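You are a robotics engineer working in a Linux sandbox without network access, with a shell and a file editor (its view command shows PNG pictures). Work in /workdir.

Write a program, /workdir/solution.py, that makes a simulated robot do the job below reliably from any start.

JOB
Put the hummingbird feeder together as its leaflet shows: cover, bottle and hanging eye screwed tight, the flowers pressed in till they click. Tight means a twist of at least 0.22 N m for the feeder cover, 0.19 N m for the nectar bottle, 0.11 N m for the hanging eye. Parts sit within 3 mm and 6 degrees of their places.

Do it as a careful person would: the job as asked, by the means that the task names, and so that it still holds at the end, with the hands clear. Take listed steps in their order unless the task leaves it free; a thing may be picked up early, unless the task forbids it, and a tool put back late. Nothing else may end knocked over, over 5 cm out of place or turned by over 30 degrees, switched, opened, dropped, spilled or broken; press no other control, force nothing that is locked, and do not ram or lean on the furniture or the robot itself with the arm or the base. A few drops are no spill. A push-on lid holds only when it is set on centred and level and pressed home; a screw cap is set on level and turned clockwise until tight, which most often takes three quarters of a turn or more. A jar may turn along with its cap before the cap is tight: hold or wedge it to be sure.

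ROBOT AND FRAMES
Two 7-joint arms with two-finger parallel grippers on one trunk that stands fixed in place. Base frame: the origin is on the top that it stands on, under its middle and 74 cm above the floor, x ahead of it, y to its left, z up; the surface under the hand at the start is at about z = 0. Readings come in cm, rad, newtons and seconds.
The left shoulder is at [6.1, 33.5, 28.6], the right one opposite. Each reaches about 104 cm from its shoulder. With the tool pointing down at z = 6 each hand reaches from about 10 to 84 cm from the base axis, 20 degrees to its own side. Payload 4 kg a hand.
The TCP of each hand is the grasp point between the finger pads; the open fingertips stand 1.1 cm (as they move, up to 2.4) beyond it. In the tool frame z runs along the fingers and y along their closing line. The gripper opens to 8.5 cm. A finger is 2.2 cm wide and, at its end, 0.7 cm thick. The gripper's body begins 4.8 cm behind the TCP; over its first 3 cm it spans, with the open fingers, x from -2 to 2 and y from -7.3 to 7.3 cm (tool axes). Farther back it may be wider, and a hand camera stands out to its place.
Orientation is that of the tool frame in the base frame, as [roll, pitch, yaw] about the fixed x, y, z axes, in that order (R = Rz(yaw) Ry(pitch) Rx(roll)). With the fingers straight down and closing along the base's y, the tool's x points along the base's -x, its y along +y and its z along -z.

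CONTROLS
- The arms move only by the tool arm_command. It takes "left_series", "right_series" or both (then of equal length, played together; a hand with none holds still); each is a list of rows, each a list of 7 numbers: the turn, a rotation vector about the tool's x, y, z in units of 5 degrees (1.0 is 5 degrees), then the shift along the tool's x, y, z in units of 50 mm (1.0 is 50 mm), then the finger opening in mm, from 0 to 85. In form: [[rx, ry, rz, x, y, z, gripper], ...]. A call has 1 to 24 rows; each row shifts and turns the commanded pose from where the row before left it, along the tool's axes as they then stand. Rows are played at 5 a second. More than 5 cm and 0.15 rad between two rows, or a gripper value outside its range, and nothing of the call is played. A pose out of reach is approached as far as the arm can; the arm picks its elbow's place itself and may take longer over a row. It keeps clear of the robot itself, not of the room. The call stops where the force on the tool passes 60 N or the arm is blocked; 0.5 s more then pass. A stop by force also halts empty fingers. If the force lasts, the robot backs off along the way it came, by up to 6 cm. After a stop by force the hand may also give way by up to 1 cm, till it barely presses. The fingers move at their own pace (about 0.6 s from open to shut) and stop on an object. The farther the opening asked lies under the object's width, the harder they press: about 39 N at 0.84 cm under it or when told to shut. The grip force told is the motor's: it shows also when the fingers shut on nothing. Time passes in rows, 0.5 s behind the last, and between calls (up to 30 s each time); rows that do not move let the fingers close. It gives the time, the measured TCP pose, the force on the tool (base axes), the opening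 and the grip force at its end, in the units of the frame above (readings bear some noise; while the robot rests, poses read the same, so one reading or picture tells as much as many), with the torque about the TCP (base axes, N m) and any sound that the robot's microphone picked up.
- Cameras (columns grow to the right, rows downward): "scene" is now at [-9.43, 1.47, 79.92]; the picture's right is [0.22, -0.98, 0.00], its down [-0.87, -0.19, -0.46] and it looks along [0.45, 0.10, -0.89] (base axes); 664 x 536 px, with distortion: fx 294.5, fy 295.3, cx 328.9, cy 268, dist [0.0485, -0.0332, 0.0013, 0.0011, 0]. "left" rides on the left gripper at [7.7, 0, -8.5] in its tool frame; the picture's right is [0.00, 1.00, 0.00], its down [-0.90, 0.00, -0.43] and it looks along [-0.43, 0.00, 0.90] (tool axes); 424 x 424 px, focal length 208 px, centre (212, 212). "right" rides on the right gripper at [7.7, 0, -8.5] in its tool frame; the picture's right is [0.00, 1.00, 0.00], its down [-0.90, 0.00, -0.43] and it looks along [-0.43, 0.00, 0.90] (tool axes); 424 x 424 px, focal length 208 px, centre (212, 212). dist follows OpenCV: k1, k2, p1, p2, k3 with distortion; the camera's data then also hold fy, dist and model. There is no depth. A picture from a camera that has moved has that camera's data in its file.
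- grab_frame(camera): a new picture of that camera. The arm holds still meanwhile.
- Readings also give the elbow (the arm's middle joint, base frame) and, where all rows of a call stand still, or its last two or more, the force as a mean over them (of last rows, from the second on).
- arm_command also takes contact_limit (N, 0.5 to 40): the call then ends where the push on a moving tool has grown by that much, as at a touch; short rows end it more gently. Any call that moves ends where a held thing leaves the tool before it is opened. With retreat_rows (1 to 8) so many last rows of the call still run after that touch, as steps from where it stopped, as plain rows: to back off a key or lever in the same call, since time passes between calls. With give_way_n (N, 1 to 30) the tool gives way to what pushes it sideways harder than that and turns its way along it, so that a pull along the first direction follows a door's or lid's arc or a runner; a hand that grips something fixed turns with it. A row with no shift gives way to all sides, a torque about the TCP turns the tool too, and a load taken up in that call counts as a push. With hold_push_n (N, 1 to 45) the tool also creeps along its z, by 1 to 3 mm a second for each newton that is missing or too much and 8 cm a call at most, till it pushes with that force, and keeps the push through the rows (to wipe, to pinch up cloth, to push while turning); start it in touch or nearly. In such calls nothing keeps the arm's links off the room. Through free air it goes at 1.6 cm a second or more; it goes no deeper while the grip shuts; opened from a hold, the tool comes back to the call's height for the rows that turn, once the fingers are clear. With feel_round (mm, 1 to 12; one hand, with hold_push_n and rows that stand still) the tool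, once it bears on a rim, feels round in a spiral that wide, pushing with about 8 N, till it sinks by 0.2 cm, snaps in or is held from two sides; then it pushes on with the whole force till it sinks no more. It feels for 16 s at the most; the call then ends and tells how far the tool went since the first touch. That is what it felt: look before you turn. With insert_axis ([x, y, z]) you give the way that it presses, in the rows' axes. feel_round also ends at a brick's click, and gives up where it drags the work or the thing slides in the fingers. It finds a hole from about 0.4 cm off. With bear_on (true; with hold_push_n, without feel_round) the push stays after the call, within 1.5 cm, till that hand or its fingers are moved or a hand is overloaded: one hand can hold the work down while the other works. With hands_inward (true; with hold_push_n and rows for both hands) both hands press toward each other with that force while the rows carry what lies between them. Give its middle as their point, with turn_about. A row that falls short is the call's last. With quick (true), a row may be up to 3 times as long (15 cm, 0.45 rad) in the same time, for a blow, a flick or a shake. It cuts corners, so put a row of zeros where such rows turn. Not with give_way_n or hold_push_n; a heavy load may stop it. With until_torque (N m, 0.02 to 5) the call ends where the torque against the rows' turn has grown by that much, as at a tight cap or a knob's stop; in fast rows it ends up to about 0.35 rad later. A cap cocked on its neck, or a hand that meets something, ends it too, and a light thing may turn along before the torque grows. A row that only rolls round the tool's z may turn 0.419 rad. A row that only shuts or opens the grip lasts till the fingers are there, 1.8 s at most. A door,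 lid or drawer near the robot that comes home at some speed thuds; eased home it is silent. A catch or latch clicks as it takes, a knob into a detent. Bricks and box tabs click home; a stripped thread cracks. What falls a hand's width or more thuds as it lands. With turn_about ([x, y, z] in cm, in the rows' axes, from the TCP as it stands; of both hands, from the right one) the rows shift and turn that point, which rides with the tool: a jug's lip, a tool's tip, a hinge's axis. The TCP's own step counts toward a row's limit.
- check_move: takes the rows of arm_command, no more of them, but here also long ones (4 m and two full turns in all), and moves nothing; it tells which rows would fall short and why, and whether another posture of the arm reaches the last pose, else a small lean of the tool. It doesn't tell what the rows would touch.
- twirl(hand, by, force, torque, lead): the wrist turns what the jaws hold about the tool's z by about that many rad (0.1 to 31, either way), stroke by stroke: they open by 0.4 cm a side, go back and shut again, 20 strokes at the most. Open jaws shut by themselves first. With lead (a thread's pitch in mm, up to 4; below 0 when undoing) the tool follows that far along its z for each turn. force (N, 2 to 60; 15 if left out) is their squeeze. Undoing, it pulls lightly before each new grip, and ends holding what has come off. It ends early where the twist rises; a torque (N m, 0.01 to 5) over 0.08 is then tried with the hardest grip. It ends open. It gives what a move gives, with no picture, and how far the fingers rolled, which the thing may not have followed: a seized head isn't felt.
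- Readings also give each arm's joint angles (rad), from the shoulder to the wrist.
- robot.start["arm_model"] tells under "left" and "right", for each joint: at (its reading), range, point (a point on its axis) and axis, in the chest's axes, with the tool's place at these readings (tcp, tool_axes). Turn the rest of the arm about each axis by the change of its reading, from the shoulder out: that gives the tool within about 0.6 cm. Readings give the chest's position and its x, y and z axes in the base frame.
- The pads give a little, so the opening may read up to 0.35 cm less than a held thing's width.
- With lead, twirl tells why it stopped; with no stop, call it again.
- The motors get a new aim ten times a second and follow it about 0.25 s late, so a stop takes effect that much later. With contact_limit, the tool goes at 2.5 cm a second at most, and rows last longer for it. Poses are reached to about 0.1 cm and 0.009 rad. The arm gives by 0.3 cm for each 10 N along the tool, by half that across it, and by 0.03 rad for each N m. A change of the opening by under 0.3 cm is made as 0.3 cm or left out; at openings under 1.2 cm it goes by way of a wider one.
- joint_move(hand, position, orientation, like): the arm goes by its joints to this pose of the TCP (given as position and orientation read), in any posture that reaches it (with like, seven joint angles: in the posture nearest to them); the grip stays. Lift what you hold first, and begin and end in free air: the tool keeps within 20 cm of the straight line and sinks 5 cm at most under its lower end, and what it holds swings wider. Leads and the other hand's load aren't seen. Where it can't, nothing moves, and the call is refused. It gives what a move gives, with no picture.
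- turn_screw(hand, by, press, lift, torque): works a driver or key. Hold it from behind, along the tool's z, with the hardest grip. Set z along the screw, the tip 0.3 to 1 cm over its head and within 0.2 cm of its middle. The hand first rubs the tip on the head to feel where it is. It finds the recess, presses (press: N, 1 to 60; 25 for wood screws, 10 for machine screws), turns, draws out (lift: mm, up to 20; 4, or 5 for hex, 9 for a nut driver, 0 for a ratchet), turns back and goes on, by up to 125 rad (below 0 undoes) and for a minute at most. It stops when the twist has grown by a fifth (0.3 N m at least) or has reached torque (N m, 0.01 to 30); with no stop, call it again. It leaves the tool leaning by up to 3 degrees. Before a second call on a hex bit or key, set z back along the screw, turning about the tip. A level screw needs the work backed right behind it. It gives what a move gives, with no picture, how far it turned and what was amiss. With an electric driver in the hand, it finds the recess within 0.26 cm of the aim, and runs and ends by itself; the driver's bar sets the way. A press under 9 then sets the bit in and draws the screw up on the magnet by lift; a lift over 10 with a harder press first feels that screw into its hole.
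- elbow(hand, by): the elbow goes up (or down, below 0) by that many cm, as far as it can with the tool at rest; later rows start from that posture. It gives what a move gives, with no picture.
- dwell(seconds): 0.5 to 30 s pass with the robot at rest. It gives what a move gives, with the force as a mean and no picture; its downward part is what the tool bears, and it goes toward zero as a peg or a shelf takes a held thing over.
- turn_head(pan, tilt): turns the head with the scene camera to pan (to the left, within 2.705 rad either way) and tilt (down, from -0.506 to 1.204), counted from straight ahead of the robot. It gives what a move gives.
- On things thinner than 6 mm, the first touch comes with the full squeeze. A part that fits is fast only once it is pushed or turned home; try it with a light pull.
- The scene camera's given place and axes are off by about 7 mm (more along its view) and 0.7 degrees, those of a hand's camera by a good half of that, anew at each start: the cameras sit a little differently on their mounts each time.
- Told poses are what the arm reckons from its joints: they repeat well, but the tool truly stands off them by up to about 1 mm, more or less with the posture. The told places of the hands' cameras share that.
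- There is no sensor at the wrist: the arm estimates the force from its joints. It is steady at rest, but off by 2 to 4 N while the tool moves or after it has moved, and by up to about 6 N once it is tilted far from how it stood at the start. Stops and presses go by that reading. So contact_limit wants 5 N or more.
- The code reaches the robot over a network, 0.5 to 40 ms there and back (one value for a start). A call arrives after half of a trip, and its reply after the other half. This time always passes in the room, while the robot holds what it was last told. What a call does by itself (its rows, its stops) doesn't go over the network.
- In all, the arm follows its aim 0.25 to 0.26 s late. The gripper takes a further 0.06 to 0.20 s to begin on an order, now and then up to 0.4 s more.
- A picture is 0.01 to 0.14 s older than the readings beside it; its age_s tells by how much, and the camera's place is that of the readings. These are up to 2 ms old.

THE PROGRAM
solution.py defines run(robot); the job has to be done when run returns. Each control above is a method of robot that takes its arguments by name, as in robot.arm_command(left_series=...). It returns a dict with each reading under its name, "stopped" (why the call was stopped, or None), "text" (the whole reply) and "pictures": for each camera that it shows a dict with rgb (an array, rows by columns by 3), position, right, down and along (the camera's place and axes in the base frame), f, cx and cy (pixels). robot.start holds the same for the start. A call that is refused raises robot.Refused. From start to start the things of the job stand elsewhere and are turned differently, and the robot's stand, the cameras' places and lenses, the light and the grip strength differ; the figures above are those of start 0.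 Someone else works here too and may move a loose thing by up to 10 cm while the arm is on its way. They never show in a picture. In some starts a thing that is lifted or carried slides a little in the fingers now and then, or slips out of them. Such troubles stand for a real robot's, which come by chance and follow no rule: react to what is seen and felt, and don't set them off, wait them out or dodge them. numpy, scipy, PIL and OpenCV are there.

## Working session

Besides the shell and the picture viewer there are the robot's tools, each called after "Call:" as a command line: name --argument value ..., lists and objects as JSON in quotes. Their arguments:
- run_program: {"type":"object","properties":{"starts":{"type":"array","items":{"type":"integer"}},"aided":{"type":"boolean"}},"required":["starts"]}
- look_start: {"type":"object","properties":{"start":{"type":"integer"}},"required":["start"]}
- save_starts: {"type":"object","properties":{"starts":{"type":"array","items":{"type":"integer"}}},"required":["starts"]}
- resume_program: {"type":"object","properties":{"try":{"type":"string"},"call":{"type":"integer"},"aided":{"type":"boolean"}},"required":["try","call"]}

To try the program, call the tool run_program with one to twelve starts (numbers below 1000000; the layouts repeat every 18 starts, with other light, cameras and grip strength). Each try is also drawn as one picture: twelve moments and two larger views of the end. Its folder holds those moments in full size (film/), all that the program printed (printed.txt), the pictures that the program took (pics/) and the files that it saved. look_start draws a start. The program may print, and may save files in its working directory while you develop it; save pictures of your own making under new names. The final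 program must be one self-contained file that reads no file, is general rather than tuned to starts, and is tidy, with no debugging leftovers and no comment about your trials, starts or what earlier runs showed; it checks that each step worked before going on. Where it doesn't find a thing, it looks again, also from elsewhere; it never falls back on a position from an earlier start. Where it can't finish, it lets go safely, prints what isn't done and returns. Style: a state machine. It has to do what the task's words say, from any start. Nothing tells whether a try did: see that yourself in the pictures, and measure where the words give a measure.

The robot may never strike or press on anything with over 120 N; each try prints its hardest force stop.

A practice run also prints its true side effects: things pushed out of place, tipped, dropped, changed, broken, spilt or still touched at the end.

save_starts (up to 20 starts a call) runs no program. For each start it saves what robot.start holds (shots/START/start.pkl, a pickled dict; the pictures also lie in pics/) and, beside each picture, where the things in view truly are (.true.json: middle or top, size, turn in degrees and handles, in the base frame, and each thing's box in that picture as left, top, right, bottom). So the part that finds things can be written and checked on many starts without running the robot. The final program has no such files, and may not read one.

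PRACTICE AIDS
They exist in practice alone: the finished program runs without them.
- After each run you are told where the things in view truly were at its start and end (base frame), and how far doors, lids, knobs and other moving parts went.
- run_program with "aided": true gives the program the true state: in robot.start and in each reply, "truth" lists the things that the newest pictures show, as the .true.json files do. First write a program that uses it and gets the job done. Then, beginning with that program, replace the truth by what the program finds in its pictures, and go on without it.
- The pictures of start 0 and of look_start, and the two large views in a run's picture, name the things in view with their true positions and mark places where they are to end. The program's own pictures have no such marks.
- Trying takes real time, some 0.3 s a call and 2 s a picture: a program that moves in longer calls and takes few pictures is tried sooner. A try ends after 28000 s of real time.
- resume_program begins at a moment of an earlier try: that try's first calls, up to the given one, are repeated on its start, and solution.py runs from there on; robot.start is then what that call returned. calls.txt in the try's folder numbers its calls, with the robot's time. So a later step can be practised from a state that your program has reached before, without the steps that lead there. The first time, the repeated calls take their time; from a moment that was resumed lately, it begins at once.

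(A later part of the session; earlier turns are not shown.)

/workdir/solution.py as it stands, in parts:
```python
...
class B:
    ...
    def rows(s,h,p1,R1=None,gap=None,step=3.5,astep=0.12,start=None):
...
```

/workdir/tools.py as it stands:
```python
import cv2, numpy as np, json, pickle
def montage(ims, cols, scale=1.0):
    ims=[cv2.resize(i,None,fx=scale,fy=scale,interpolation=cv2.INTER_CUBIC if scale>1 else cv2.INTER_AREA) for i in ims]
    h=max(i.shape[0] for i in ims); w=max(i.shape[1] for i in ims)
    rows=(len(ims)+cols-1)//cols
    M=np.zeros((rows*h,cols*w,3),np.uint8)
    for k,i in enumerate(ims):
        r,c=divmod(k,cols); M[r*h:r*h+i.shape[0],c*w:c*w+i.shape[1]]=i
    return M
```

View /workdir/tmp/a.png

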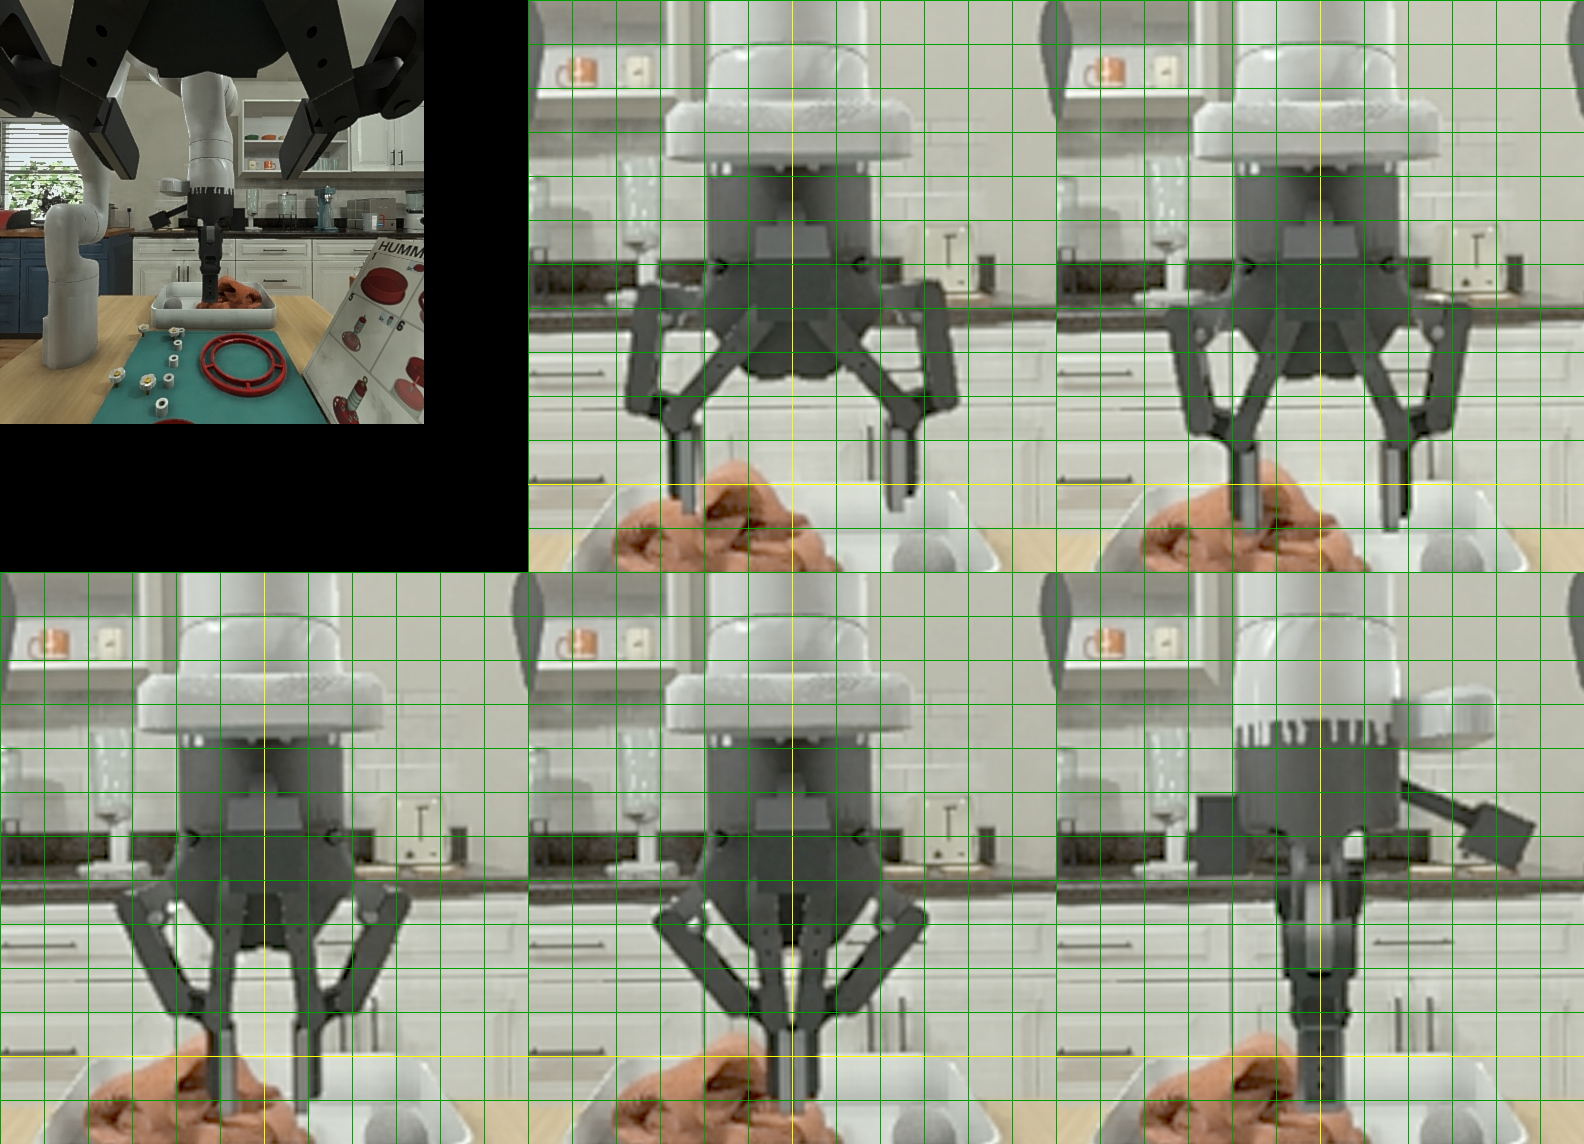

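```bash
cd /workdir
cat > lib1.py <<'E'
import numpy as np, cv2, time, pickle
from scipy.spatial.transform import Rotation as Rot
np.set_printoptions(precision=2,suppress=True,linewidth=160)
def Rz(a): return Rot.from_euler('z',a).as_matrix()
def Ry(a): return Rot.from_euler('y',a).as_matrix()
def Rx(a): return Rot.from_euler('x',a).as_matrix()
DOWN=np.diag([-1.,1.,-1.]); Z=np.array([0,0,1.])
def down(yaw=0.): return Rz(yaw)@DOWN
def tip(g): return 1.1+np.sqrt(5.715**2-(g/2-.55)**2)-4.355
def V(*a): return np.array(a,float)
class H:
    def __init__(s,W,h):
        s.W=W; s.h=h; s.gap=min(85,W.last[h+'_finger_gap']*10)
        if W.last[h+'_grip_force']>8: s.gap=0
        s.sync()
    def meas(s): l=s.W.last; return np.array(l[s.h+'_position'],float),Rot.from_euler('xyz',l[s.h+'_orientation']).as_matrix()
    def sync(s): s.p,s.R=s.meas()
    def show(s,tag):
        l=s.W.last;h=s.h; p,R=s.meas()
        extra=[x for x in l['text'].split('\n') if not x.startswith(('t:','left_','right_','chest','head','left joints','right joints'))]
        print(f'[{s.W.n}]',tag,'t',l['t'],p,'d',p-s.p,'dR',Rot.from_matrix(R@s.R.T).as_rotvec()*57.3,'F',l[h+'_ft_force'],'T',l[h+'_wrist_torque'],'gap',l[h+'_finger_gap'],l[h+'_grip_force'],'q7',l[h+'_joint angles'][6],l['stopped'] or '',*extra)
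    def cmd(s,rows,**k):
        for i in range(0,len(rows),24):
            s.W.call('arm_command',**{s.h+'_series':[[float(v) for v in r] for r in rows[i:i+24]]},**k)
            if s.W.last['stopped']: break
        return s.W.last
    def go(s,p=None,R=None,gap=None,step=4,astep=0.14,tag=None,extra=0,**k):
        p=s.p if p is None else np.array(p,float); R1=s.R if R is None else R
        if gap is not None: s.gap=gap
        rv=Rot.from_matrix(s.R.T@R1).as_rotvec(); d=p-s.p
        n=int(max(1,np.ceil(np.linalg.norm(d)/step),np.ceil(np.linalg.norm(rv)/astep))); out=[];R=s.R
        for i in range(n):
            out.append([*(np.degrees(rv/n)/5),*(R.T@d/n/5),s.gap]); R=R@Rot.from_rotvec(rv/n).as_matrix()
        out+=[[0]*6+[s.gap]]*extra
        r=s.cmd(out,**k); s.p,s.R=p,R1
        if tag or r['stopped']: s.show(tag)
        if r['stopped'] or k.get('hold_push_n') or np.linalg.norm(s.meas()[0]-s.p)>0.5: s.sync()
        return r
    def grip(s,g,tag=None): return s.go(gap=g,tag=tag)
    def roll(s,a,per=0.2,tag=None,**k):
        n=int(np.ceil(abs(a)/per)); r=s.cmd([[0,0,np.degrees(a/n)/5,0,0,0,s.gap]]*n,**k); s.R=s.R@Rz(a)
        if tag: s.show(tag)
        if r['stopped'] or k: s.sync()
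    def still(s,n,tag=None,**k):
        s.cmd([[0]*6+[s.gap]]*n,**k)
        if tag: s.show(tag)
        if k: s.sync()
class World:
    def __init__(s,robot): s.r=robot; s.last=robot.start; s.n=0; s.L=H(s,'left'); s.Rt=H(s,'right')
    def call(s,f,**k):
        r=getattr(s.r,f)(**k); s.n+=1
        if 'left_position' in r: s.last=r
        return r
    def pic(s,c,name=None):
        r=s.call('grab_frame',camera=c); p=r['pictures'][c]; s.T=r.get('truth')
        if name:
            cv2.imwrite(name+'.png',p['rgb'][:,:,::-1]); pickle.dump(dict(p,reads={k:v for k,v in s.last.items() if k!='pictures'}),open(name+'.pkl','wb'))
        return p
    def truth(s,c,*names,name=None):
        s.pic(c,name); out=[t for t in s.T if any(n in t['name'] for n in names)]
        print('   TRUTH',' | '.join(f"{t['name']} {t['centre']} y{t['yaw']} t{t['tilt']}" for t in out)); return out
E
cat lib1.py > solution.py; cat >> solution.py <<'E'
def run(robot):
    W=World(robot); L,R=W.L,W.Rt
    ring=V(42.4,29.52,0); basin=V(31.35,8.52,0); cover=V(20.55,-21.5,0)
    a=np.radians(90); off=8.15*V(np.cos(a),np.sin(a),0)
    L.go(ring+off+12*Z,down(0),gap=14); W.pic('left','r0')
    L.go(ring+off+(1.3+tip(1))*Z,step=2,tag='ring down',contact_limit=10); W.truth('left','ring',name='r1')
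    L.grip(0,'grip')
    L.go(L.p+6*Z,tag='lift'); W.truth('left','ring',name='r2')
    L.go(basin+off+(5.2+tip(1))*Z,tag='over'); W.truth('left','ring','basin',name='r3')
    L.go(basin+off+(1.8+tip(1))*Z,step=.5,tag='lower',contact_limit=8); W.truth('left','ring','basin',name='r4')
    L.grip(14,'open'); L.go(L.p+10*Z); W.truth('left','ring','basin',name='r5')
    L.go([35,40,28],gap=85)
    R.go(cover+14*Z,down(1.2),gap=60); W.truth('right','cover',name='c0')
    R.go(cover+(2.6+tip(4.2))*Z,tag='down'); R.grip(0,'grip'); W.truth('right','cover',name='c1')
    R.go(R.p+6*Z,tag='lift'); W.truth('right','cover',name='c2')
    R.go(basin+(2.6+tip(4.2)+4.2)*Z,tag='over'); W.truth('right','cover','basin',name='c3')
    R.go(R.p-3*Z,step=.3,contact_limit=8,tag='touch'); W.truth('right','cover','basin',name='c4')
    R.still(5,'push',hold_push_n=15); W.truth('right','cover','basin')
    for i in range(7):
        R.roll(0.7,per=0.1,hold_push_n=15,until_torque=0.35,tag='turn'); W.truth('right','cover','basin','ring')
        if W.last['stopped']: break
E
```

```text
(no output)
```

Call:
run_program --starts '[4]' --aided true

```text
start 4: the program ran to its end; ended at 43 s after 42 calls; force stops 0; side effects: hb basin is still touched; picture: runs/007_start4/film.png
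truly, at the start (base frame, cm): perch ring middle [42.5, 29.5, 1.4], turned -90.0 degrees; ant moat middle [38.9, -17.2, 2.0], turned -90.0 degrees; feeder cover middle [20.6, -21.5, 2.6], turned -33.0 degrees; feeding flower middle [19.8, 23.3, 2.1], turned 99.0 degrees; feeding flower middle [25.6, -0.3, 2.1], turned 0.0 degrees; feeding flower middle [27.3, 36.7, 2.1], turned 55.0 degrees; feeding flower middle [25.6, 21.8, 2.1], turned -58.0 degrees; feeding flower middle [19.5, 38.3, 2.1], turned -89.0 degrees; nectar bottle middle [47.4, -24.0, 9.3], turned -90.0 degrees; hanging eye middle [47.6, -16.2, 1.6], turned -124.0 degrees; folded teal t-shirt middle [44.0, -41.3, 3.1], turned -89.0 degrees; nectar basin middle [31.4, 8.5, 2.6], turned -90.0 degrees; folded blue t-shirt middle [43.8, -41.0, 1.0], turned -91.0 degrees; teal board middle [35.9, 6.0, 1.3], turned -90.0 degrees; hummingbird feeder leaflet middle [63.3, 6.0, 13.3], turned -90.0 degrees; wooden tray middle [24.0, -38.0, 1.6], turned -90.0 degrees
truly, at the end (base frame, cm): perch ring middle [31.3, 8.4, 2.0], turned -91.0 degrees; ant moat middle [38.9, -17.2, 2.0], turned -90.0 degrees; feeder cover middle [20.6, -21.5, 2.6], turned -33.0 degrees; feeding flower middle [19.8, 23.3, 2.1], turned 99.0 degrees; feeding flower middle [25.6, -0.3, 2.1], turned 0.0 degrees; feeding flower middle [27.3, 36.7, 2.1], turned 55.0 degrees; feeding flower middle [25.6, 21.8, 2.1], turned -58.0 degrees; feeding flower middle [19.5, 38.3, 2.1], turned -89.0 degrees; nectar bottle middle [47.4, -24.0, 9.3], turned -90.0 degrees; hanging eye middle [47.6, -16.2, 1.6], turned -124.0 degrees; nectar basin middle [31.4, 8.5, 2.6], turned -90.0 degrees; teal board middle [35.9, 6.0, 1.3], turned -90.0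 degrees; dryer ball middle [24.7, 49.5, 3.2], turned -90.0 degrees; orange t-shirt middle [41.9, 53.2, 3.8], its own corners (two of the hem, then the upper outer ends) [[40.4, 51.2, 0.5], [41.2, 56.3, 0.6], [38.4, 61.6, 0.5], [47.0, 48.6, 0.5]], the middle of its top edge [41.5, 55.8, 7.4], 18% lying open; wash basket middle [36.9, 54.0, 2.8], turned -90.0 degrees; hummingbird feeder leaflet middle [63.3, 6.0, 13.3], turned -90.0 degrees
.5, 2.6] y-33.0 t0 | nectar basin [31.4, 8.5, 2.6] y-90.0 t0
[25] touch t 26.9 [31.31  8.56  6.08] d [-0.04  0.04  0.03] dR [-0.13 -0.01 -0.06] F [-1.1, 1.4, 0.7] T [-0.15, -0.15, 0.26] gap 0.0 31.5 q7 2.548 
   TRUTH feeder cover [20.6, -21.5, 2.6] y-33.0 t0 | nectar basin [31.4, 8.5, 2.6] y-90.0 t0
[27] push t 28.4 [31.27  8.58  3.88] d [-0.08  0.06 -2.17] dR [-0.13 -0.01 -0.06] F [0.8, 1.7, 2.2] T [-0.07, 0.15, 0.23] gap 0.0 31.8 q7 2.527 
   TRUTH feeder cover [20.6, -21.5, 2.6] y-33.0 t0 | nectar basin [31.4, 8.5, 2.6] y-90.0 t0
[29] turn t 30.4 [31.34  8.54  3.81] d [ 0.07 -0.04 -0.07] dR [ 0.14 -0.02  0.34] F [-3.5, -2.4, 16.5] T [-0.21, -0.16, 0.19] gap 0.0 30.0 q7 1.915 
   TRUTH perch ring [31.3, 8.4, 2.0] y-91.0 t0 | feeder cover [20.6, -21.5, 2.6] y-33.0 t0 | nectar basin [31.4, 8.5, 2.6] y-90.0 t0
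[31] turn t 32.3 [31.31  8.55  3.81] d [-0.03  0.01  0.  ] dR [ 0.03 -0.09 -0.01] F [-4.0, -2.1, 16.2] T [-0.38, -0.3, 0.18] gap 0.0 29.7 q7 1.325 
   TRUTH perch ring [31.3, 8.4, 2.0] y-91.0 t0 | feeder cover [20.6, -21.5, 2.6] y-33.0 t0 | nectar basin [31.4, 8.5, 2.6] y-90.0 t0
[33] turn t 34.3 [31.41  8.59  3.82] d [0.1  0.04 0.01] dR [ 0.12  0.02 -0.11] F [-1.1, -3.2, 13.7] T [-0.07, -0.01, 0.32] gap 0.0 30.2 q7 0.759 
   TRUTH perch ring [31.3, 8.4, 2.0] y-91.0 t0 | feeder cover [20.6, -21.5, 2.6] y-33.0 t0 | nectar basin [31.4, 8.5, 2.6] y-90.0 t0
[35] turn t 36.3 [31.59  8.58  3.82] d [ 0.18 -0.01  0.  ] dR [-0.03 -0.36 -0.29] F [1.5, -2.2, 17.2] T [-0.3, 0.0, 0.04] gap 0.0 29.8 q7 0.208 
   TRUTH perch ring [31.3, 8.4, 2.0] y-91.0 t0 | feeder cover [20.6, -21.5, 2.6] y-33.0 t0 | nectar basin [31.4, 8.5, 2.6] y-90.0 t0
[37] turn t 38.6 [31.72  8.45  3.82] d [ 0.13 -0.13  0.  ] dR [-0.2   0.14  0.11] F [2.8, -2.9, 15.2] T [-0.43, 0.01, 0.18] gap 0.0 29.3 q7 -0.314 
   TRUTH perch ring [31.3, 8.4, 2.0] y-91.0 t0 | feeder cover [20.6, -21.5, 2.6] y-33.0 t0 | nectar basin [31.4, 8.5, 2.6] y-90.0 t0
[39] turn t 40.6 [31.53  8.36  3.82] d [-0.19 -0.09  0.  ] dR [-0.1   0.19  0.23] F [0.4, -4.8, 14.5] T [-0.25, 0.23, 0.3] gap 0.0 30.2 q7 -0.836 
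   TRUTH perch ring [31.3, 8.4, 2.0] y-91.0 t0 | feeder cover [20.6, -21.5, 2.6] y-33.0 t0 | nectar basin [31.4, 8.5, 2.6] y-90.0 t0
[41] turn t 42.5 [31.49  8.5   3.83] d [-0.04  0.14  0.01] dR [ 0.49 -0.06  0.  ] F [0.9, -0.4, 13.5] T [-0.28, -0.1, 0.2] gap 0.0 29.5 q7 -1.36 
   TRUTH perch ring [31.3, 8.4, 2.0] y-91.0 t0 | feeder cover [20.6, -21.5, 2.6] y-33.0 t0 | nectar basin [31.4, 8.5, 2.6] y-90.0 t0
```

```bash
cd /workdir; head -c 3500 runs/007*/printed.txt
```

```text
[3] ring down t 6.0 [42.35 37.64  3.73] d [-0.05 -0.03 -0.03] dR [0.21 0.23 0.03] F [1.2, 0.6, 0.6] T [-0.22, 0.18, 0.09] gap 1.45 0.1 q7 2.199 
   TRUTH perch ring [42.5, 29.5, 1.4] y-90.0 t0
[5] grip t 7.1 [42.35 37.65  3.72] d [-0.05 -0.02 -0.04] dR [0.32 0.23 0.03] F [1.5, 0.5, -0.2] T [-0.18, 0.15, 0.08] gap 0.76 39.7 q7 2.197 
[6] lift t 8.2 [42.34 37.77  9.83] d [-0.06  0.1   0.07] dR [0.09 0.   0.09] F [0.6, 0.6, -0.9] T [-0.03, 0.04, -0.05] gap 0.76 40.3 q7 2.323 
   TRUTH perch ring [42.3, 29.6, 7.6] y-92.0 t1
[8] over t 9.9 [31.24 16.61  7.64] d [-0.11 -0.06 -0.02] dR [ 0.09 -0.11  0.02] F [0.4, 1.2, -0.8] T [-0.01, 0.04, -0.07] gap 0.76 39.7 q7 1.522 
   TRUTH perch ring [31.2, 8.5, 5.4] y-92.0 t1 | nectar basin [31.4, 8.5, 2.6] y-90.0 t0
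[10] lower t 11.9 [31.33 16.67  4.3 ] d [-0.02  0.    0.04] dR [-0.09 -0.    0.09] F [1.3, 0.9, 1.9] T [-0.03, 0.17, 0.0] gap 0.76 39.9 q7 1.412 
   TRUTH perch ring [31.3, 8.5, 2.1] y-92.0 t1 | nectar basin [31.4, 8.5, 2.6] y-90.0 t0
[12] open t 13.3 [31.35 16.66  4.17] d [ 0.   -0.01 -0.09] dR [-0.09 -0.    0.09] F [0.6, 1.5, -0.2] T [-0.2, 0.09, -0.02] gap 1.45 0.0 q7 1.407 
   TRUTH perch ring [31.3, 8.4, 2.0] y-91.0 t0 | nectar basin [31.4, 8.5, 2.6] y-90.0 t0
   TRUTH feeder cover [20.6, -21.5, 2.6] y-33.0 t0
[18] down t 19.7 [ 20.67 -21.44  11.81] d [0.12 0.06 6.96] dR [-0.15  0.08 -0.02] F [0.9, 0.1, 1.7] T [-0.06, 0.08, 0.24] gap 6.05 0.1 q7 2.611  right hand out of reach, approached as far as the arm can: row 1 (row 1: joint 4 at its end (1 is at the shoulder); short by 0.8 cm and 0.0 rad)
[19] grip t 20.8 [ 20.65 -21.48  11.77] d [-0.02 -0.04 -0.04] dR [0. 0. 0.] F [0.4, -0.2, 1.6] T [-0.05, 0.05, 0.23] gap 0.0 31.4 q7 2.608 
   TRUTH feeder cover [20.6, -21.5, 2.6] y-33.0 t0
[21] lift t 21.8 [ 20.61 -21.42  17.79] d [-0.06  0.02 -0.02] dR [ 0.05 -0.02 -0.  ] F [-0.6, 2.1, -0.7] T [-0.28, -0.18, 0.01] gap 0.0 31.7 q7 2.704 
   TRUTH feeder cover [20.6, -21.5, 2.6] y-33.0 t0
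[23] over t 24.3 [31.34  8.57  9.09] d [-0.01  0.05  0.04] dR [-0.21  0.08 -0.06] F [-0.9, 1.1, 1.5] T [-0.2, -0.29, 0.15] gap 0.0 30.8 q7 2.581 
   TRUTH feeder cover [20.6, -21.5, 2.6] y-33.0 t0 | nectar basin [31.4, 8.5, 2.6] y-90.0 t0
[25] touch t 26.9 [31.31  8.56  6.08] d [-0.04  0.04  0.03] dR [-0.13 -0.01 -0.06] F [-1.1, 1.4, 0.7] T [-0.15, -0.15, 0.26] gap 0.0 31.5 q7 2.548 
   TRUTH feeder cover [20.6, -21.5, 2.6] y-33.0 t0 | nectar basin [31.4, 8.5, 2.6] y-90.0 t0
[27] push t 28.4 [31.27  8.58  3.88] d [-0.08  0.06 -2.17] dR [-0.13 -0.01 -0.06] F [0.8, 1.7, 2.2] T [-0.07, 0.15, 0.23] gap 0.0 31.8 q7 2.527 
   TRUTH feeder cover [20.6, -21.5, 2.6] y-33.0 t0 | nectar basin [31.4, 8.5, 2.6] y-90.0 t0
[29] turn t 30.4 [31.34  8.54  3.81] d [ 0.07 -0.04 -0.07] dR [ 0.14 -0.02  0.34] F [-3.5, -2.4, 16.5] T [-0.21, -0.16, 0.19] gap 0.0 30.0 q7 1.915 
   TRUTH perch ring [31.3, 8.4, 2.0] y-91.0 t0 | feeder cover [20.6, -21.5, 2.6] y-33.0 t0 | nectar basin [31.4, 8.5, 2.6] y-90.0 t0
[31] turn t 32.3 [31.31  8.55  3.81] d [-0.03  0.01  0.  ] dR [ 0.03 -0.09 -0.01] F [-4.0, -2.1, 16.2] T [-0.38, -0.3, 0.18] gap 0.0 29.7 q7 1.325 
   TRUTH perch ring [31.3, 8.4, 2.0] y-91.0 t0 | feeder cover [20.6, -21.5, 2.6] y-33.0 t0 | nectar basin [31.4, 8.5, 2.6] y-90.0 t0
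[33] turn t 34.3 [31.41  8.59  3.82] d [0.1  0.04 0.01] dR [ 0.12  0.02 -0.11] F [-1.1, -3.2, 13.7] T [-0.07, -0.01, 0.32] gap 0.0 30.2 q7 0.759 
   TRUTH perch ring [31.3, 8.4, 2.0] y-91.0 t0 | feeder cover [20.6, -21.5, 2.6] y-33.0 t0 | nectar basin [3
```

```bash
cd /workdir; cat lib1.py > solution.py; cat >> solution.py <<'E'
def run(robot):
    W=World(robot); L,R=W.L,W.Rt
    basin=V(31.35,8.52,0); cover=V(20.55,-21.5,0)
    R.go([42,-45,30])
    L.go([30,0,20],gap=60)
    L.go(cover+14*Z,down(-0.6),gap=60,tag='hover'); W.truth('left','cover',name='c0')
    L.go(cover+(2.6+tip(4.2))*Z,tag='down'); L.grip(0,'grip'); W.truth('left','cover',name='c1')
    L.go(L.p+6*Z,tag='lift'); W.truth('left','cover',name='c2')
    L.go(basin+(2.6+tip(4.2)+4.2)*Z,down(-0.9),tag='over'); W.truth('left','cover','basin',name='c3')
    L.go(L.p-3*Z,step=.3,contact_limit=8,tag='touch'); W.truth('left','cover','basin',name='c4')
    L.still(5,'push',hold_push_n=12); W.truth('left','cover','basin')
    for i in range(4):
        L.roll(0.5,per=0.1,hold_push_n=12,until_torque=0.35,tag='turn'); W.truth('left','cover','basin','ring')
        if W.last['stopped']: break
E
```

```text
(no output)
```

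Call:
resume_program --try "007_start4" --call 14 --aided true

```text
start 4: the program ran to its end; ended at 35 s after 23 calls; force stops 0; side effects: hb cover is still touched; picture: runs/008_start4/film.png
truly, at the start (base frame, cm): perch ring middle [42.5, 29.5, 1.4], turned -90.0 degrees; ant moat middle [38.9, -17.2, 2.0], turned -90.0 degrees; feeder cover middle [20.6, -21.5, 2.6], turned -33.0 degrees; feeding flower middle [19.8, 23.3, 2.1], turned 99.0 degrees; feeding flower middle [25.6, -0.3, 2.1], turned 0.0 degrees; feeding flower middle [27.3, 36.7, 2.1], turned 55.0 degrees; feeding flower middle [25.6, 21.8, 2.1], turned -58.0 degrees; feeding flower middle [19.5, 38.3, 2.1], turned -89.0 degrees; nectar bottle middle [47.4, -24.0, 9.3], turned -90.0 degrees; hanging eye middle [47.6, -16.2, 1.6], turned -124.0 degrees; folded teal t-shirt middle [44.0, -41.3, 3.1], turned -89.0 degrees; nectar basin middle [31.4, 8.5, 2.6], turned -90.0 degrees; folded blue t-shirt middle [43.8, -41.0, 1.0], turned -91.0 degrees; teal board middle [35.9, 6.0, 1.3], turned -90.0 degrees; hummingbird feeder leaflet middle [63.3, 6.0, 13.3], turned -90.0 degrees; wooden tray middle [24.0, -38.0, 1.6], turned -90.0 degrees
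truly, at the end (base frame, cm): perch ring middle [30.9, 7.9, 2.0], turned -99.0 degrees; ant moat middle [38.9, -17.2, 2.0], turned -90.0 degrees; feeder cover middle [30.9, 8.0, 5.4], turned -119.0 degrees; feeding flower middle [19.8, 23.3, 2.1], turned 99.0 degrees; feeding flower middle [12.1, -9.1, 1.2], turned 167.0 degrees; feeding flower middle [27.3, 36.7, 2.1], turned 55.0 degrees; feeding flower middle [25.6, 21.8, 2.1], turned -58.0 degrees; feeding flower middle [19.5, 38.3, 2.1], turned -89.0 degrees; nectar bottle middle [47.4, -24.0, 9.3], turned -90.0 degrees; hanging eye middle [47.6, -16.2, 1.6], turned -124.0 degrees; nectar basin middle [30.9, 8.0, 2.6], turned -96.0 degrees; teal board middle [35.9, 6.0, 1.3], turned -90.0 degrees; folded teal t-shirt middle [44.0, -41.3, 3.1], turned -89.0 degrees; folded blue t-shirt middle [43.8, -41.0, 1.0], turned -91.0 degrees; hummingbird feeder leaflet middle [63.3, 6.0, 13.3], turned -90.0 degrees; wooden tray middle [24.0, -38.0, 1.6], turned -90.0 degrees
 gap 4.2 39.5 q7 1.827 
   TRUTH feeder cover [20.6, -21.5, 8.6] y-33.0 t0
[10] over t 26.4 [31.31  8.56  9.11] d [-0.04  0.04  0.06] dR [-0.04  0.23 -0.15] F [0.9, 0.6, -1.0] T [-0.12, 0.21, -0.02] gap 4.2 39.8 q7 2.231 
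   TRUTH feeder cover [31.3, 8.5, 6.9] y-50.0 t0 | nectar basin [31.4, 8.5, 2.6] y-90.0 t0
[12] touch t 28.4 [31.39  8.54  7.78] d [0.04 0.02 1.73] dR [-0.02  0.03 -0.15] F [0.5, 1.3, 2.5] T [-0.16, 0.05, 0.04] gap 4.2 39.1 q7 2.206 stopped in row 7 (left hand): the force on the tool changed by as much as was asked; the commanded pose now lies on the row's line, as far along as the tool got stopped in row 7 (left hand): the force on the tool changed by as much as was asked; the commanded pose now lies on the row's line, as far along as the tool got
   TRUTH feeder cover [31.4, 8.5, 5.5] y-50.0 t0 | nectar basin [31.4, 8.5, 2.6] y-90.0 t0
[14] push t 29.9 [31.39  8.54  7.77] d [ 0.    0.   -0.01] dR [0. 0. 0.] F [-0.6, 3.2, 12.7] T [-0.12, 0.09, 0.05] gap 4.2 39.4 q7 2.206 
   TRUTH feeder cover [31.4, 8.5, 5.5] y-50.0 t0 | nectar basin [31.4, 8.5, 2.6] y-90.0 t0
[16] turn t 31.6 [31.42  8.55  7.73] d [ 0.03  0.01 -0.04] dR [ 0.03 -0.06  0.34] F [2.0, 2.1, 7.8] T [-0.1, 0.17, 0.04] gap 4.2 40.0 q7 2.651 
   TRUTH perch ring [31.3, 8.3, 2.0] y-91.0 t0 | feeder cover [31.4, 8.5, 5.5] y-79.0 t0 | nectar basin [31.4, 8.5, 2.6] y-90.0 t0
[18] turn t 33.2 [31.44  8.54  7.69] d [ 0.02 -0.01 -0.04] dR [ 0.11  0.03 -0.23] F [0.8, 2.9, 9.3] T [0.01, -0.03, -0.08] gap 4.2 39.9 q7 3.087 
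   TRUTH perch ring [31.3, 8.3, 2.0] y-91.0 t0 | feeder cover [31.4, 8.5, 5.4] y-108.0 t0 | nectar basin [31.4, 8.5, 2.6] y-90.0 t0
[20] turn t 34.3 [30.98  8.11  7.63] d [-0.46 -0.43 -0.06] dR [-0.99  0.83 15.76] F [-6.1, -7.4, 10.6] T [-0.17, 0.21, -0.04] gap 4.2 39.9 q7 3.084  left hand out of reach, approached as far as the arm can: row 3 (row 3: joint 6, 7 at its end (1 is at the shoulder); short by 0.0 cm and 0.07 rad)
   TRUTH perch ring [30.9, 7.9, 2.0] y-99.0 t0 | feeder cover [30.9, 8.0, 5.4] y-119.0 t0 | nectar basin [30.9, 8.0, 2.6] y-96.0 t0
[22] turn t 35.1 [30.98  8.11  7.63] d [0. 0. 0.] dR [ 0.64  0.2  28.65] F [-3.9, -7.5, 10.3] T [-0.26, 0.25, -0.08] gap 4.2 39.6 q7 3.079  left hand out of reach, approached as far as the arm can: row 1 (row 1: joint 6, 7 at its end (1 is at the shoulder); short by 0.0 cm and 0.087 rad)
   TRUTH perch ring [30.9, 7.9, 2.0] y-99.0 t0 | feeder cover [30.9, 8.0, 5.4] y-119.0 t0 | nectar basin [30.9, 8.0, 2.6] y-96.0 t0
```

```bash
cd /workdir; head -12 runs/008*/printed.txt | cut -c1-200; ls runs/008_start4/film; cat runs/008*/calls.txt | tail -26 | tr '\n' ';'; python3 -c "
from tools import *
d='runs/008_start4/'
cv2.imwrite('tmp/a.png',montage([cv2.imread(d+f'c{k}.png')[::-1,::-1] for k in range(5)],5,0.9))
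"
```

```text
[3] hover t 20.6 [ 20.56 -21.52  13.93] d [ 0.01 -0.02 -0.07] dR [ 0.47  0.02 -0.03] F [0.0, 2.5, 0.1] T [-0.33, -0.04, -0.02] gap 6.01 0.1 q7 1.852 
   TRUTH feeder cover [20.6, -21.5, 2.6] y-33.0 t0
[5] down t 21.8 [ 20.5  -21.54   4.78] d [-0.05 -0.04 -0.07] dR [0.24 0.19 0.08] F [0.1, 1.4, 1.0] T [-0.2, 0.12, -0.02] gap 6.01 0.1 q7 1.789 
[6] grip t 23.2 [ 20.56 -21.46   4.88] d [0.01 0.04 0.03] dR [0.24 0.19 0.08] F [0.1, 1.5, 0.1] T [-0.11, 0.12, -0.13] gap 4.2 39.5 q7 1.789 
   TRUTH feeder cover [20.6, -21.5, 2.6] y-33.0 t0
[8] lift t 24.2 [ 20.54 -21.45  10.82] d [-0.01  0.05 -0.03] dR [0.24 0.19 0.08] F [0.1, 0.6, -1.7] T [-0.12, 0.08, -0.01] gap 4.2 39.5 q7 1.827 
   TRUTH feeder cover [20.6, -21.5, 8.6] y-33.0 t0
[10] over t 26.4 [31.31  8.56  9.11] d [-0.04  0.04  0.06] dR [-0.04  0.23 -0.15] F [0.9, 0.6, -1.0] T [-0.12, 0.21, -0.02] gap 4.2 39.8 q7 2.231 
   TRUTH feeder cover [31.3, 8.5, 6.9] y-50.0 t0 | nectar basin [31.4, 8.5, 2.6] y-90.0 t0
[12] touch t 28.4 [31.39  8.54  7.78] d [0.04 0.02 1.73] dR [-0.02  0.03 -0.15] F [0.5, 1.3, 2.5] T [-0.16, 0.05, 0.04] gap 4.2 39.1 q7 2.206 stopped in row 7 (left hand): the force on the tool change
   TRUTH feeder cover [31.4, 8.5, 5.5] y-50.0 t0 | nectar basin [31.4, 8.5, 2.6] y-90.0 t0
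[14] push t 29.9 [31.39  8.54  7.77] d [ 0.    0.   -0.01] dR [0. 0. 0.] F [-0.6, 3.2, 12.7] T [-0.12, 0.09, 0.05] gap 4.2 39.4 q7 2.206 
00_0s.png
01_6s.png
02_6s.png
03_12s.png
04_17s.png
05_17s.png
06_23s.png
07_23s.png
08_28s.png
09_34s.png
10_34s.png
11_35s.png
12 13.3 s arm_command;13 14.5 s arm_command;14 14.5 s grab_frame;15 17.0 s arm_command;16 18.7 s arm_command;17 20.6 s arm_command;18 20.6 s grab_frame;19 21.8 s arm_command;20 23.2 s arm_command;21 23.2 s grab_frame;22 24.2 s arm_command;23 24.2 s grab_frame;24 26.4 s arm_command;25 26.5 s grab_frame;26 28.4 s arm_command;27 28.4 s grab_frame;28 29.9 s arm_command;29 30.0 s grab_frame;30 31.6 s arm_command;31 31.6 s grab_frame;32 33.2 s arm_command;33 33.2 s grab_frame;34 34.3 s arm_command;35 34.4 s grab_frame;36 35.1 s arm_command;37 35.1 s grab_frame;
```

View /workdir/runs/008_start4/film.png

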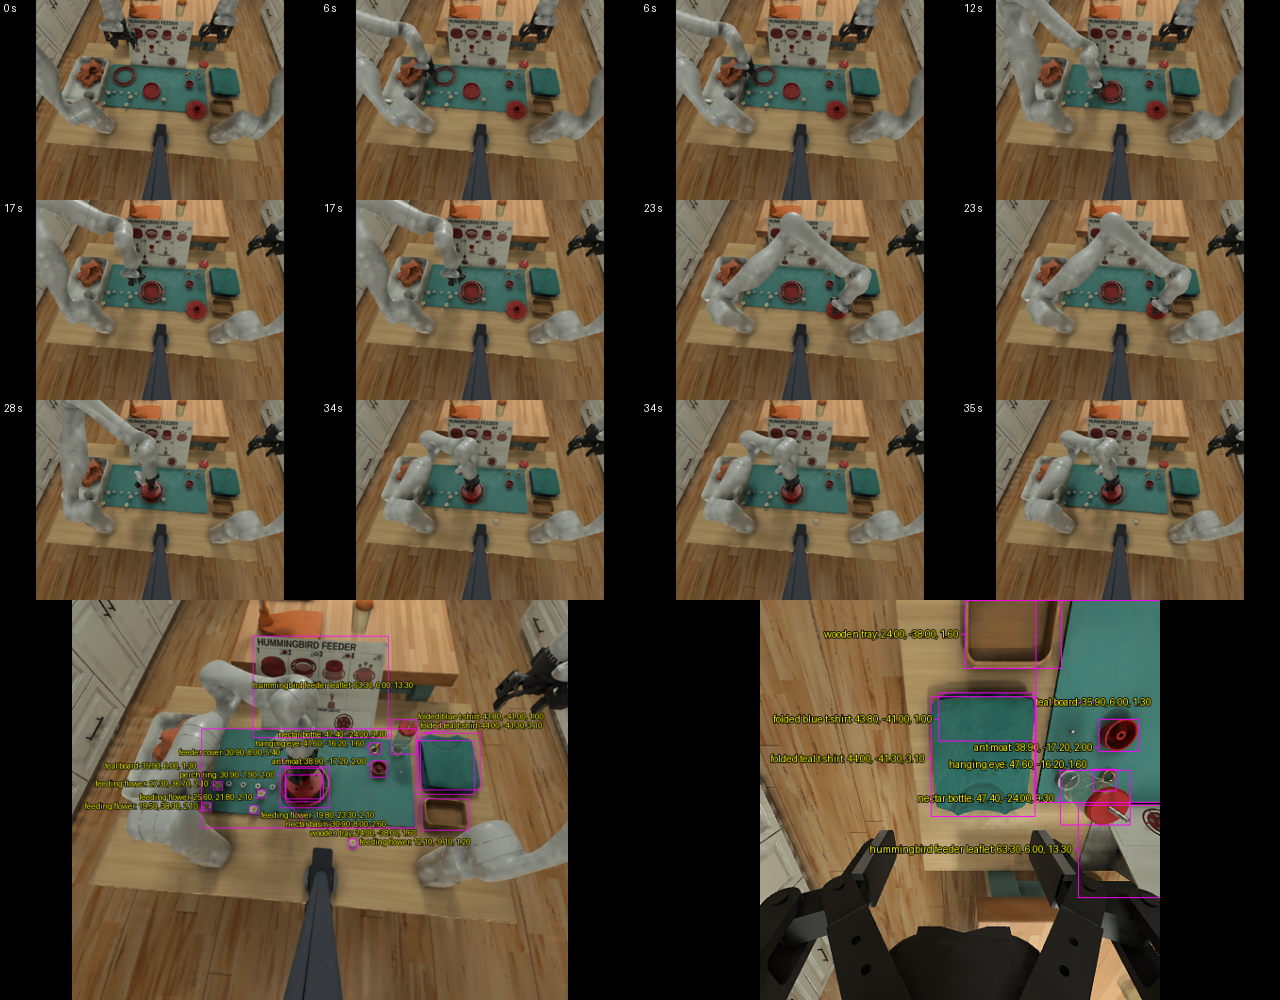

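View /workdir/tmp/a.png

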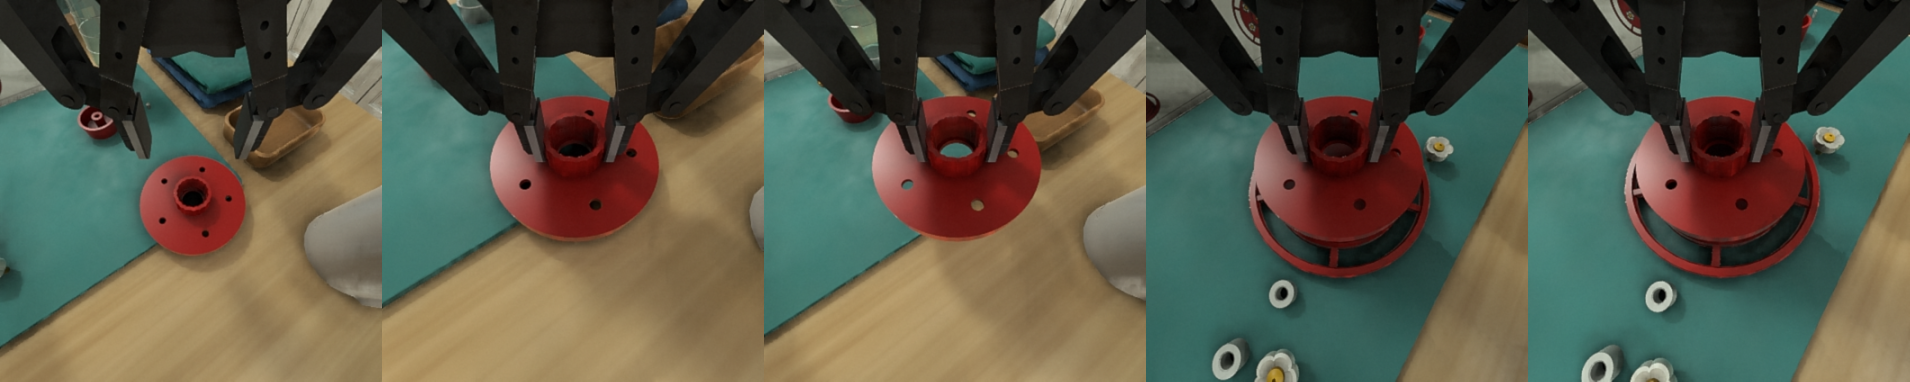

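```bash
cd /workdir
sed -i "s/extra=\[x for x in l\['text'\].split('\\\\n') if not x.startswith((/extra=[x[:230] for x in l['text'].split('\\\\n') if not x.startswith(('stopped in',/; s/l\['stopped'\] or ''/(l['stopped'] or '')[:90]/" lib1.py
cat lib1.py > solution.py; cat >> solution.py <<'E'
def run(robot):
    W=World(robot); L,R=W.L,W.Rt
    p=L.p.copy(); p[2]+=0.03
    L.go(p,gap=60); L.roll(-4.6,0.4,tag='back'); L.grip(0,'grip')
    L.still(4,'push',hold_push_n=15)
    for i in range(22):
        L.roll(0.2,per=0.1,hold_push_n=15,tag='turn'); W.truth('left','cover','basin')
E
```

```text
(no output)
```

Call:
resume_program --try "008_start4" --call 33 --aided true

```text
start 4: the program ran to its end; ended at 62 s after 48 calls; force stops 0; side effects: hb cover is still touched; picture: runs/009_start4/film.png
truly, at the start (base frame, cm): perch ring middle [42.5, 29.5, 1.4], turned -90.0 degrees; ant moat middle [38.9, -17.2, 2.0], turned -90.0 degrees; feeder cover middle [20.6, -21.5, 2.6], turned -33.0 degrees; feeding flower middle [19.8, 23.3, 2.1], turned 99.0 degrees; feeding flower middle [25.6, -0.3, 2.1], turned 0.0 degrees; feeding flower middle [27.3, 36.7, 2.1], turned 55.0 degrees; feeding flower middle [25.6, 21.8, 2.1], turned -58.0 degrees; feeding flower middle [19.5, 38.3, 2.1], turned -89.0 degrees; nectar bottle middle [47.4, -24.0, 9.3], turned -90.0 degrees; hanging eye middle [47.6, -16.2, 1.6], turned -124.0 degrees; folded teal t-shirt middle [44.0, -41.3, 3.1], turned -89.0 degrees; nectar basin middle [31.4, 8.5, 2.6], turned -90.0 degrees; folded blue t-shirt middle [43.8, -41.0, 1.0], turned -91.0 degrees; teal board middle [35.9, 6.0, 1.3], turned -90.0 degrees; hummingbird feeder leaflet middle [63.3, 6.0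, 13.3], turned -90.0 degrees; wooden tray middle [24.0, -38.0, 1.6], turned -90.0 degrees
truly, at the end (base frame, cm): perch ring middle [31.3, 8.3, 2.0], turned -91.0 degrees; ant moat middle [38.9, -17.2, 2.0], turned -90.0 degrees; feeder cover middle [31.4, 8.4, 5.1], turned 1.0 degrees; feeding flower middle [19.8, 23.3, 2.1], turned 99.0 degrees; feeding flower middle [25.6, -0.3, 2.1], turned 0.0 degrees; feeding flower middle [27.3, 36.7, 2.1], turned 55.0 degrees; feeding flower middle [25.6, 21.8, 2.1], turned -58.0 degrees; feeding flower middle [19.5, 38.3, 2.1], turned -89.0 degrees; nectar bottle middle [47.4, -24.0, 9.3], turned -90.0 degrees; hanging eye middle [47.6, -16.3, 1.6], turned -124.0 degrees; nectar basin middle [31.4, 8.4, 2.6], turned -90.0 degrees; teal board middle [35.9, 6.0, 1.3], turned -90.0 degrees; folded teal t-shirt middle [44.0, -41.3, 3.1], turned -89.0 degrees; folded blue t-shirt middle [43.8, -41.0, 1.0], turned -91.0 degrees; hummingbird feeder leaflet middle [63.3, 6.0, 13.3], turned -90.0 degrees; wooden tray middle [24.0, -38.0, 1.6], turned -90.0 degrees
, 0.06, 0.0] gap 4.16 39.5 q7 1.871 
   TRUTH feeder cover [31.4, 8.4, 5.2] y115.0 t0 | nectar basin [31.4, 8.4, 2.6] y-90.0 t0
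[29] turn t 53.6 [31.53  8.45  7.16] d [ 0.01 -0.01 -0.02] dR [-0.01  0.    0.17] F [1.6, 1.0, 13.2] T [0.08, 0.01, -0.01] gap 4.16 39.6 q7 2.007 
   TRUTH feeder cover [31.4, 8.4, 5.2] y104.0 t0 | nectar basin [31.4, 8.4, 2.6] y-90.0 t0
[31] turn t 54.6 [31.52  8.43  7.15] d [-0.01 -0.02 -0.01] dR [ 0.02 -0.06 -0.3 ] F [0.6, 1.2, 14.1] T [0.11, -0.03, -0.03] gap 4.16 39.7 q7 2.15 
   TRUTH feeder cover [31.4, 8.4, 5.2] y92.0 t0 | nectar basin [31.4, 8.4, 2.6] y-90.0 t0
[33] turn t 55.5 [31.54  8.41  7.12] d [ 0.02 -0.02 -0.03] dR [-0.01  0.05  0.23] F [1.4, 2.6, 14.0] T [-0.26, 0.0, -0.02] gap 4.16 40.2 q7 2.288 
   TRUTH feeder cover [31.4, 8.4, 5.2] y81.0 t0 | nectar basin [31.4, 8.4, 2.6] y-90.0 t0
[35] turn t 56.6 [31.53  8.4   7.1 ] d [-0.01 -0.01 -0.02] dR [-0.03  0.14 -0.06] F [0.9, 3.1, 13.8] T [-0.42, 0.1, 0.07] gap 4.16 39.6 q7 2.428 
   TRUTH feeder cover [31.4, 8.4, 5.2] y69.0 t0 | nectar basin [31.4, 8.4, 2.6] y-90.0 t0
[37] turn t 57.5 [31.52  8.38  7.09] d [-0.01 -0.02 -0.01] dR [-0.03 -0.12 -0.23] F [-0.3, 1.4, 14.5] T [-0.23, 0.12, 0.09] gap 4.16 39.7 q7 2.571 
   TRUTH feeder cover [31.4, 8.4, 5.2] y58.0 t0 | nectar basin [31.4, 8.4, 2.6] y-90.0 t0
[39] turn t 58.5 [31.51  8.37  7.07] d [-0.01 -0.01 -0.02] dR [-0.05  0.05  0.29] F [-1.4, 1.1, 14.4] T [-0.35, 0.05, 0.05] gap 4.16 39.9 q7 2.712 
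   TRUTH feeder cover [31.4, 8.4, 5.1] y46.0 t0 | nectar basin [31.4, 8.4, 2.6] y-90.0 t0
[41] turn t 59.6 [31.5   8.37  7.07] d [-0.01  0.    0.  ] dR [-0.01  0.02 -0.17] F [0.1, 0.3, 15.5] T [-0.34, 0.39, 0.05] gap 4.16 40.0 q7 2.859 
   TRUTH feeder cover [31.4, 8.4, 5.1] y35.0 t0 | nectar basin [31.4, 8.4, 2.6] y-90.0 t0
[43] turn t 60.5 [31.48  8.37  7.06] d [-0.02  0.   -0.01] dR [ 0.01 -0.03  0.17] F [0.4, -0.1, 15.1] T [-0.12, 0.32, 0.04] gap 4.16 39.9 q7 3.004 
   TRUTH feeder cover [31.4, 8.4, 5.1] y23.0 t0 | nectar basin [31.4, 8.4, 2.6] y-90.0 t0
[45] turn t 61.5 [31.47  8.36  7.04] d [-0.01 -0.01 -0.02] dR [ 0.1   0.09 -0.17] F [1.8, 0.8, 12.6] T [-0.28, 0.38, 0.11] gap 4.16 39.8 q7 3.094 
   TRUTH feeder cover [31.4, 8.4, 5.1] y12.0 t0 | nectar basin [31.4, 8.4, 2.6] y-90.0 t0
[47] turn t 62.4 [31.45  8.36  7.03] d [-0.02  0.   -0.01] dR [-0.   -0.05  0.06] F [0.5, 0.0, 15.1] T [-0.06, 0.22, 0.07] gap 4.16 39.6 q7 3.096 
   TRUTH feeder cover [31.4, 8.4, 5.1] y1.0 t0 | nectar basin [31.4, 8.4, 2.6] y-90.0 t0
```

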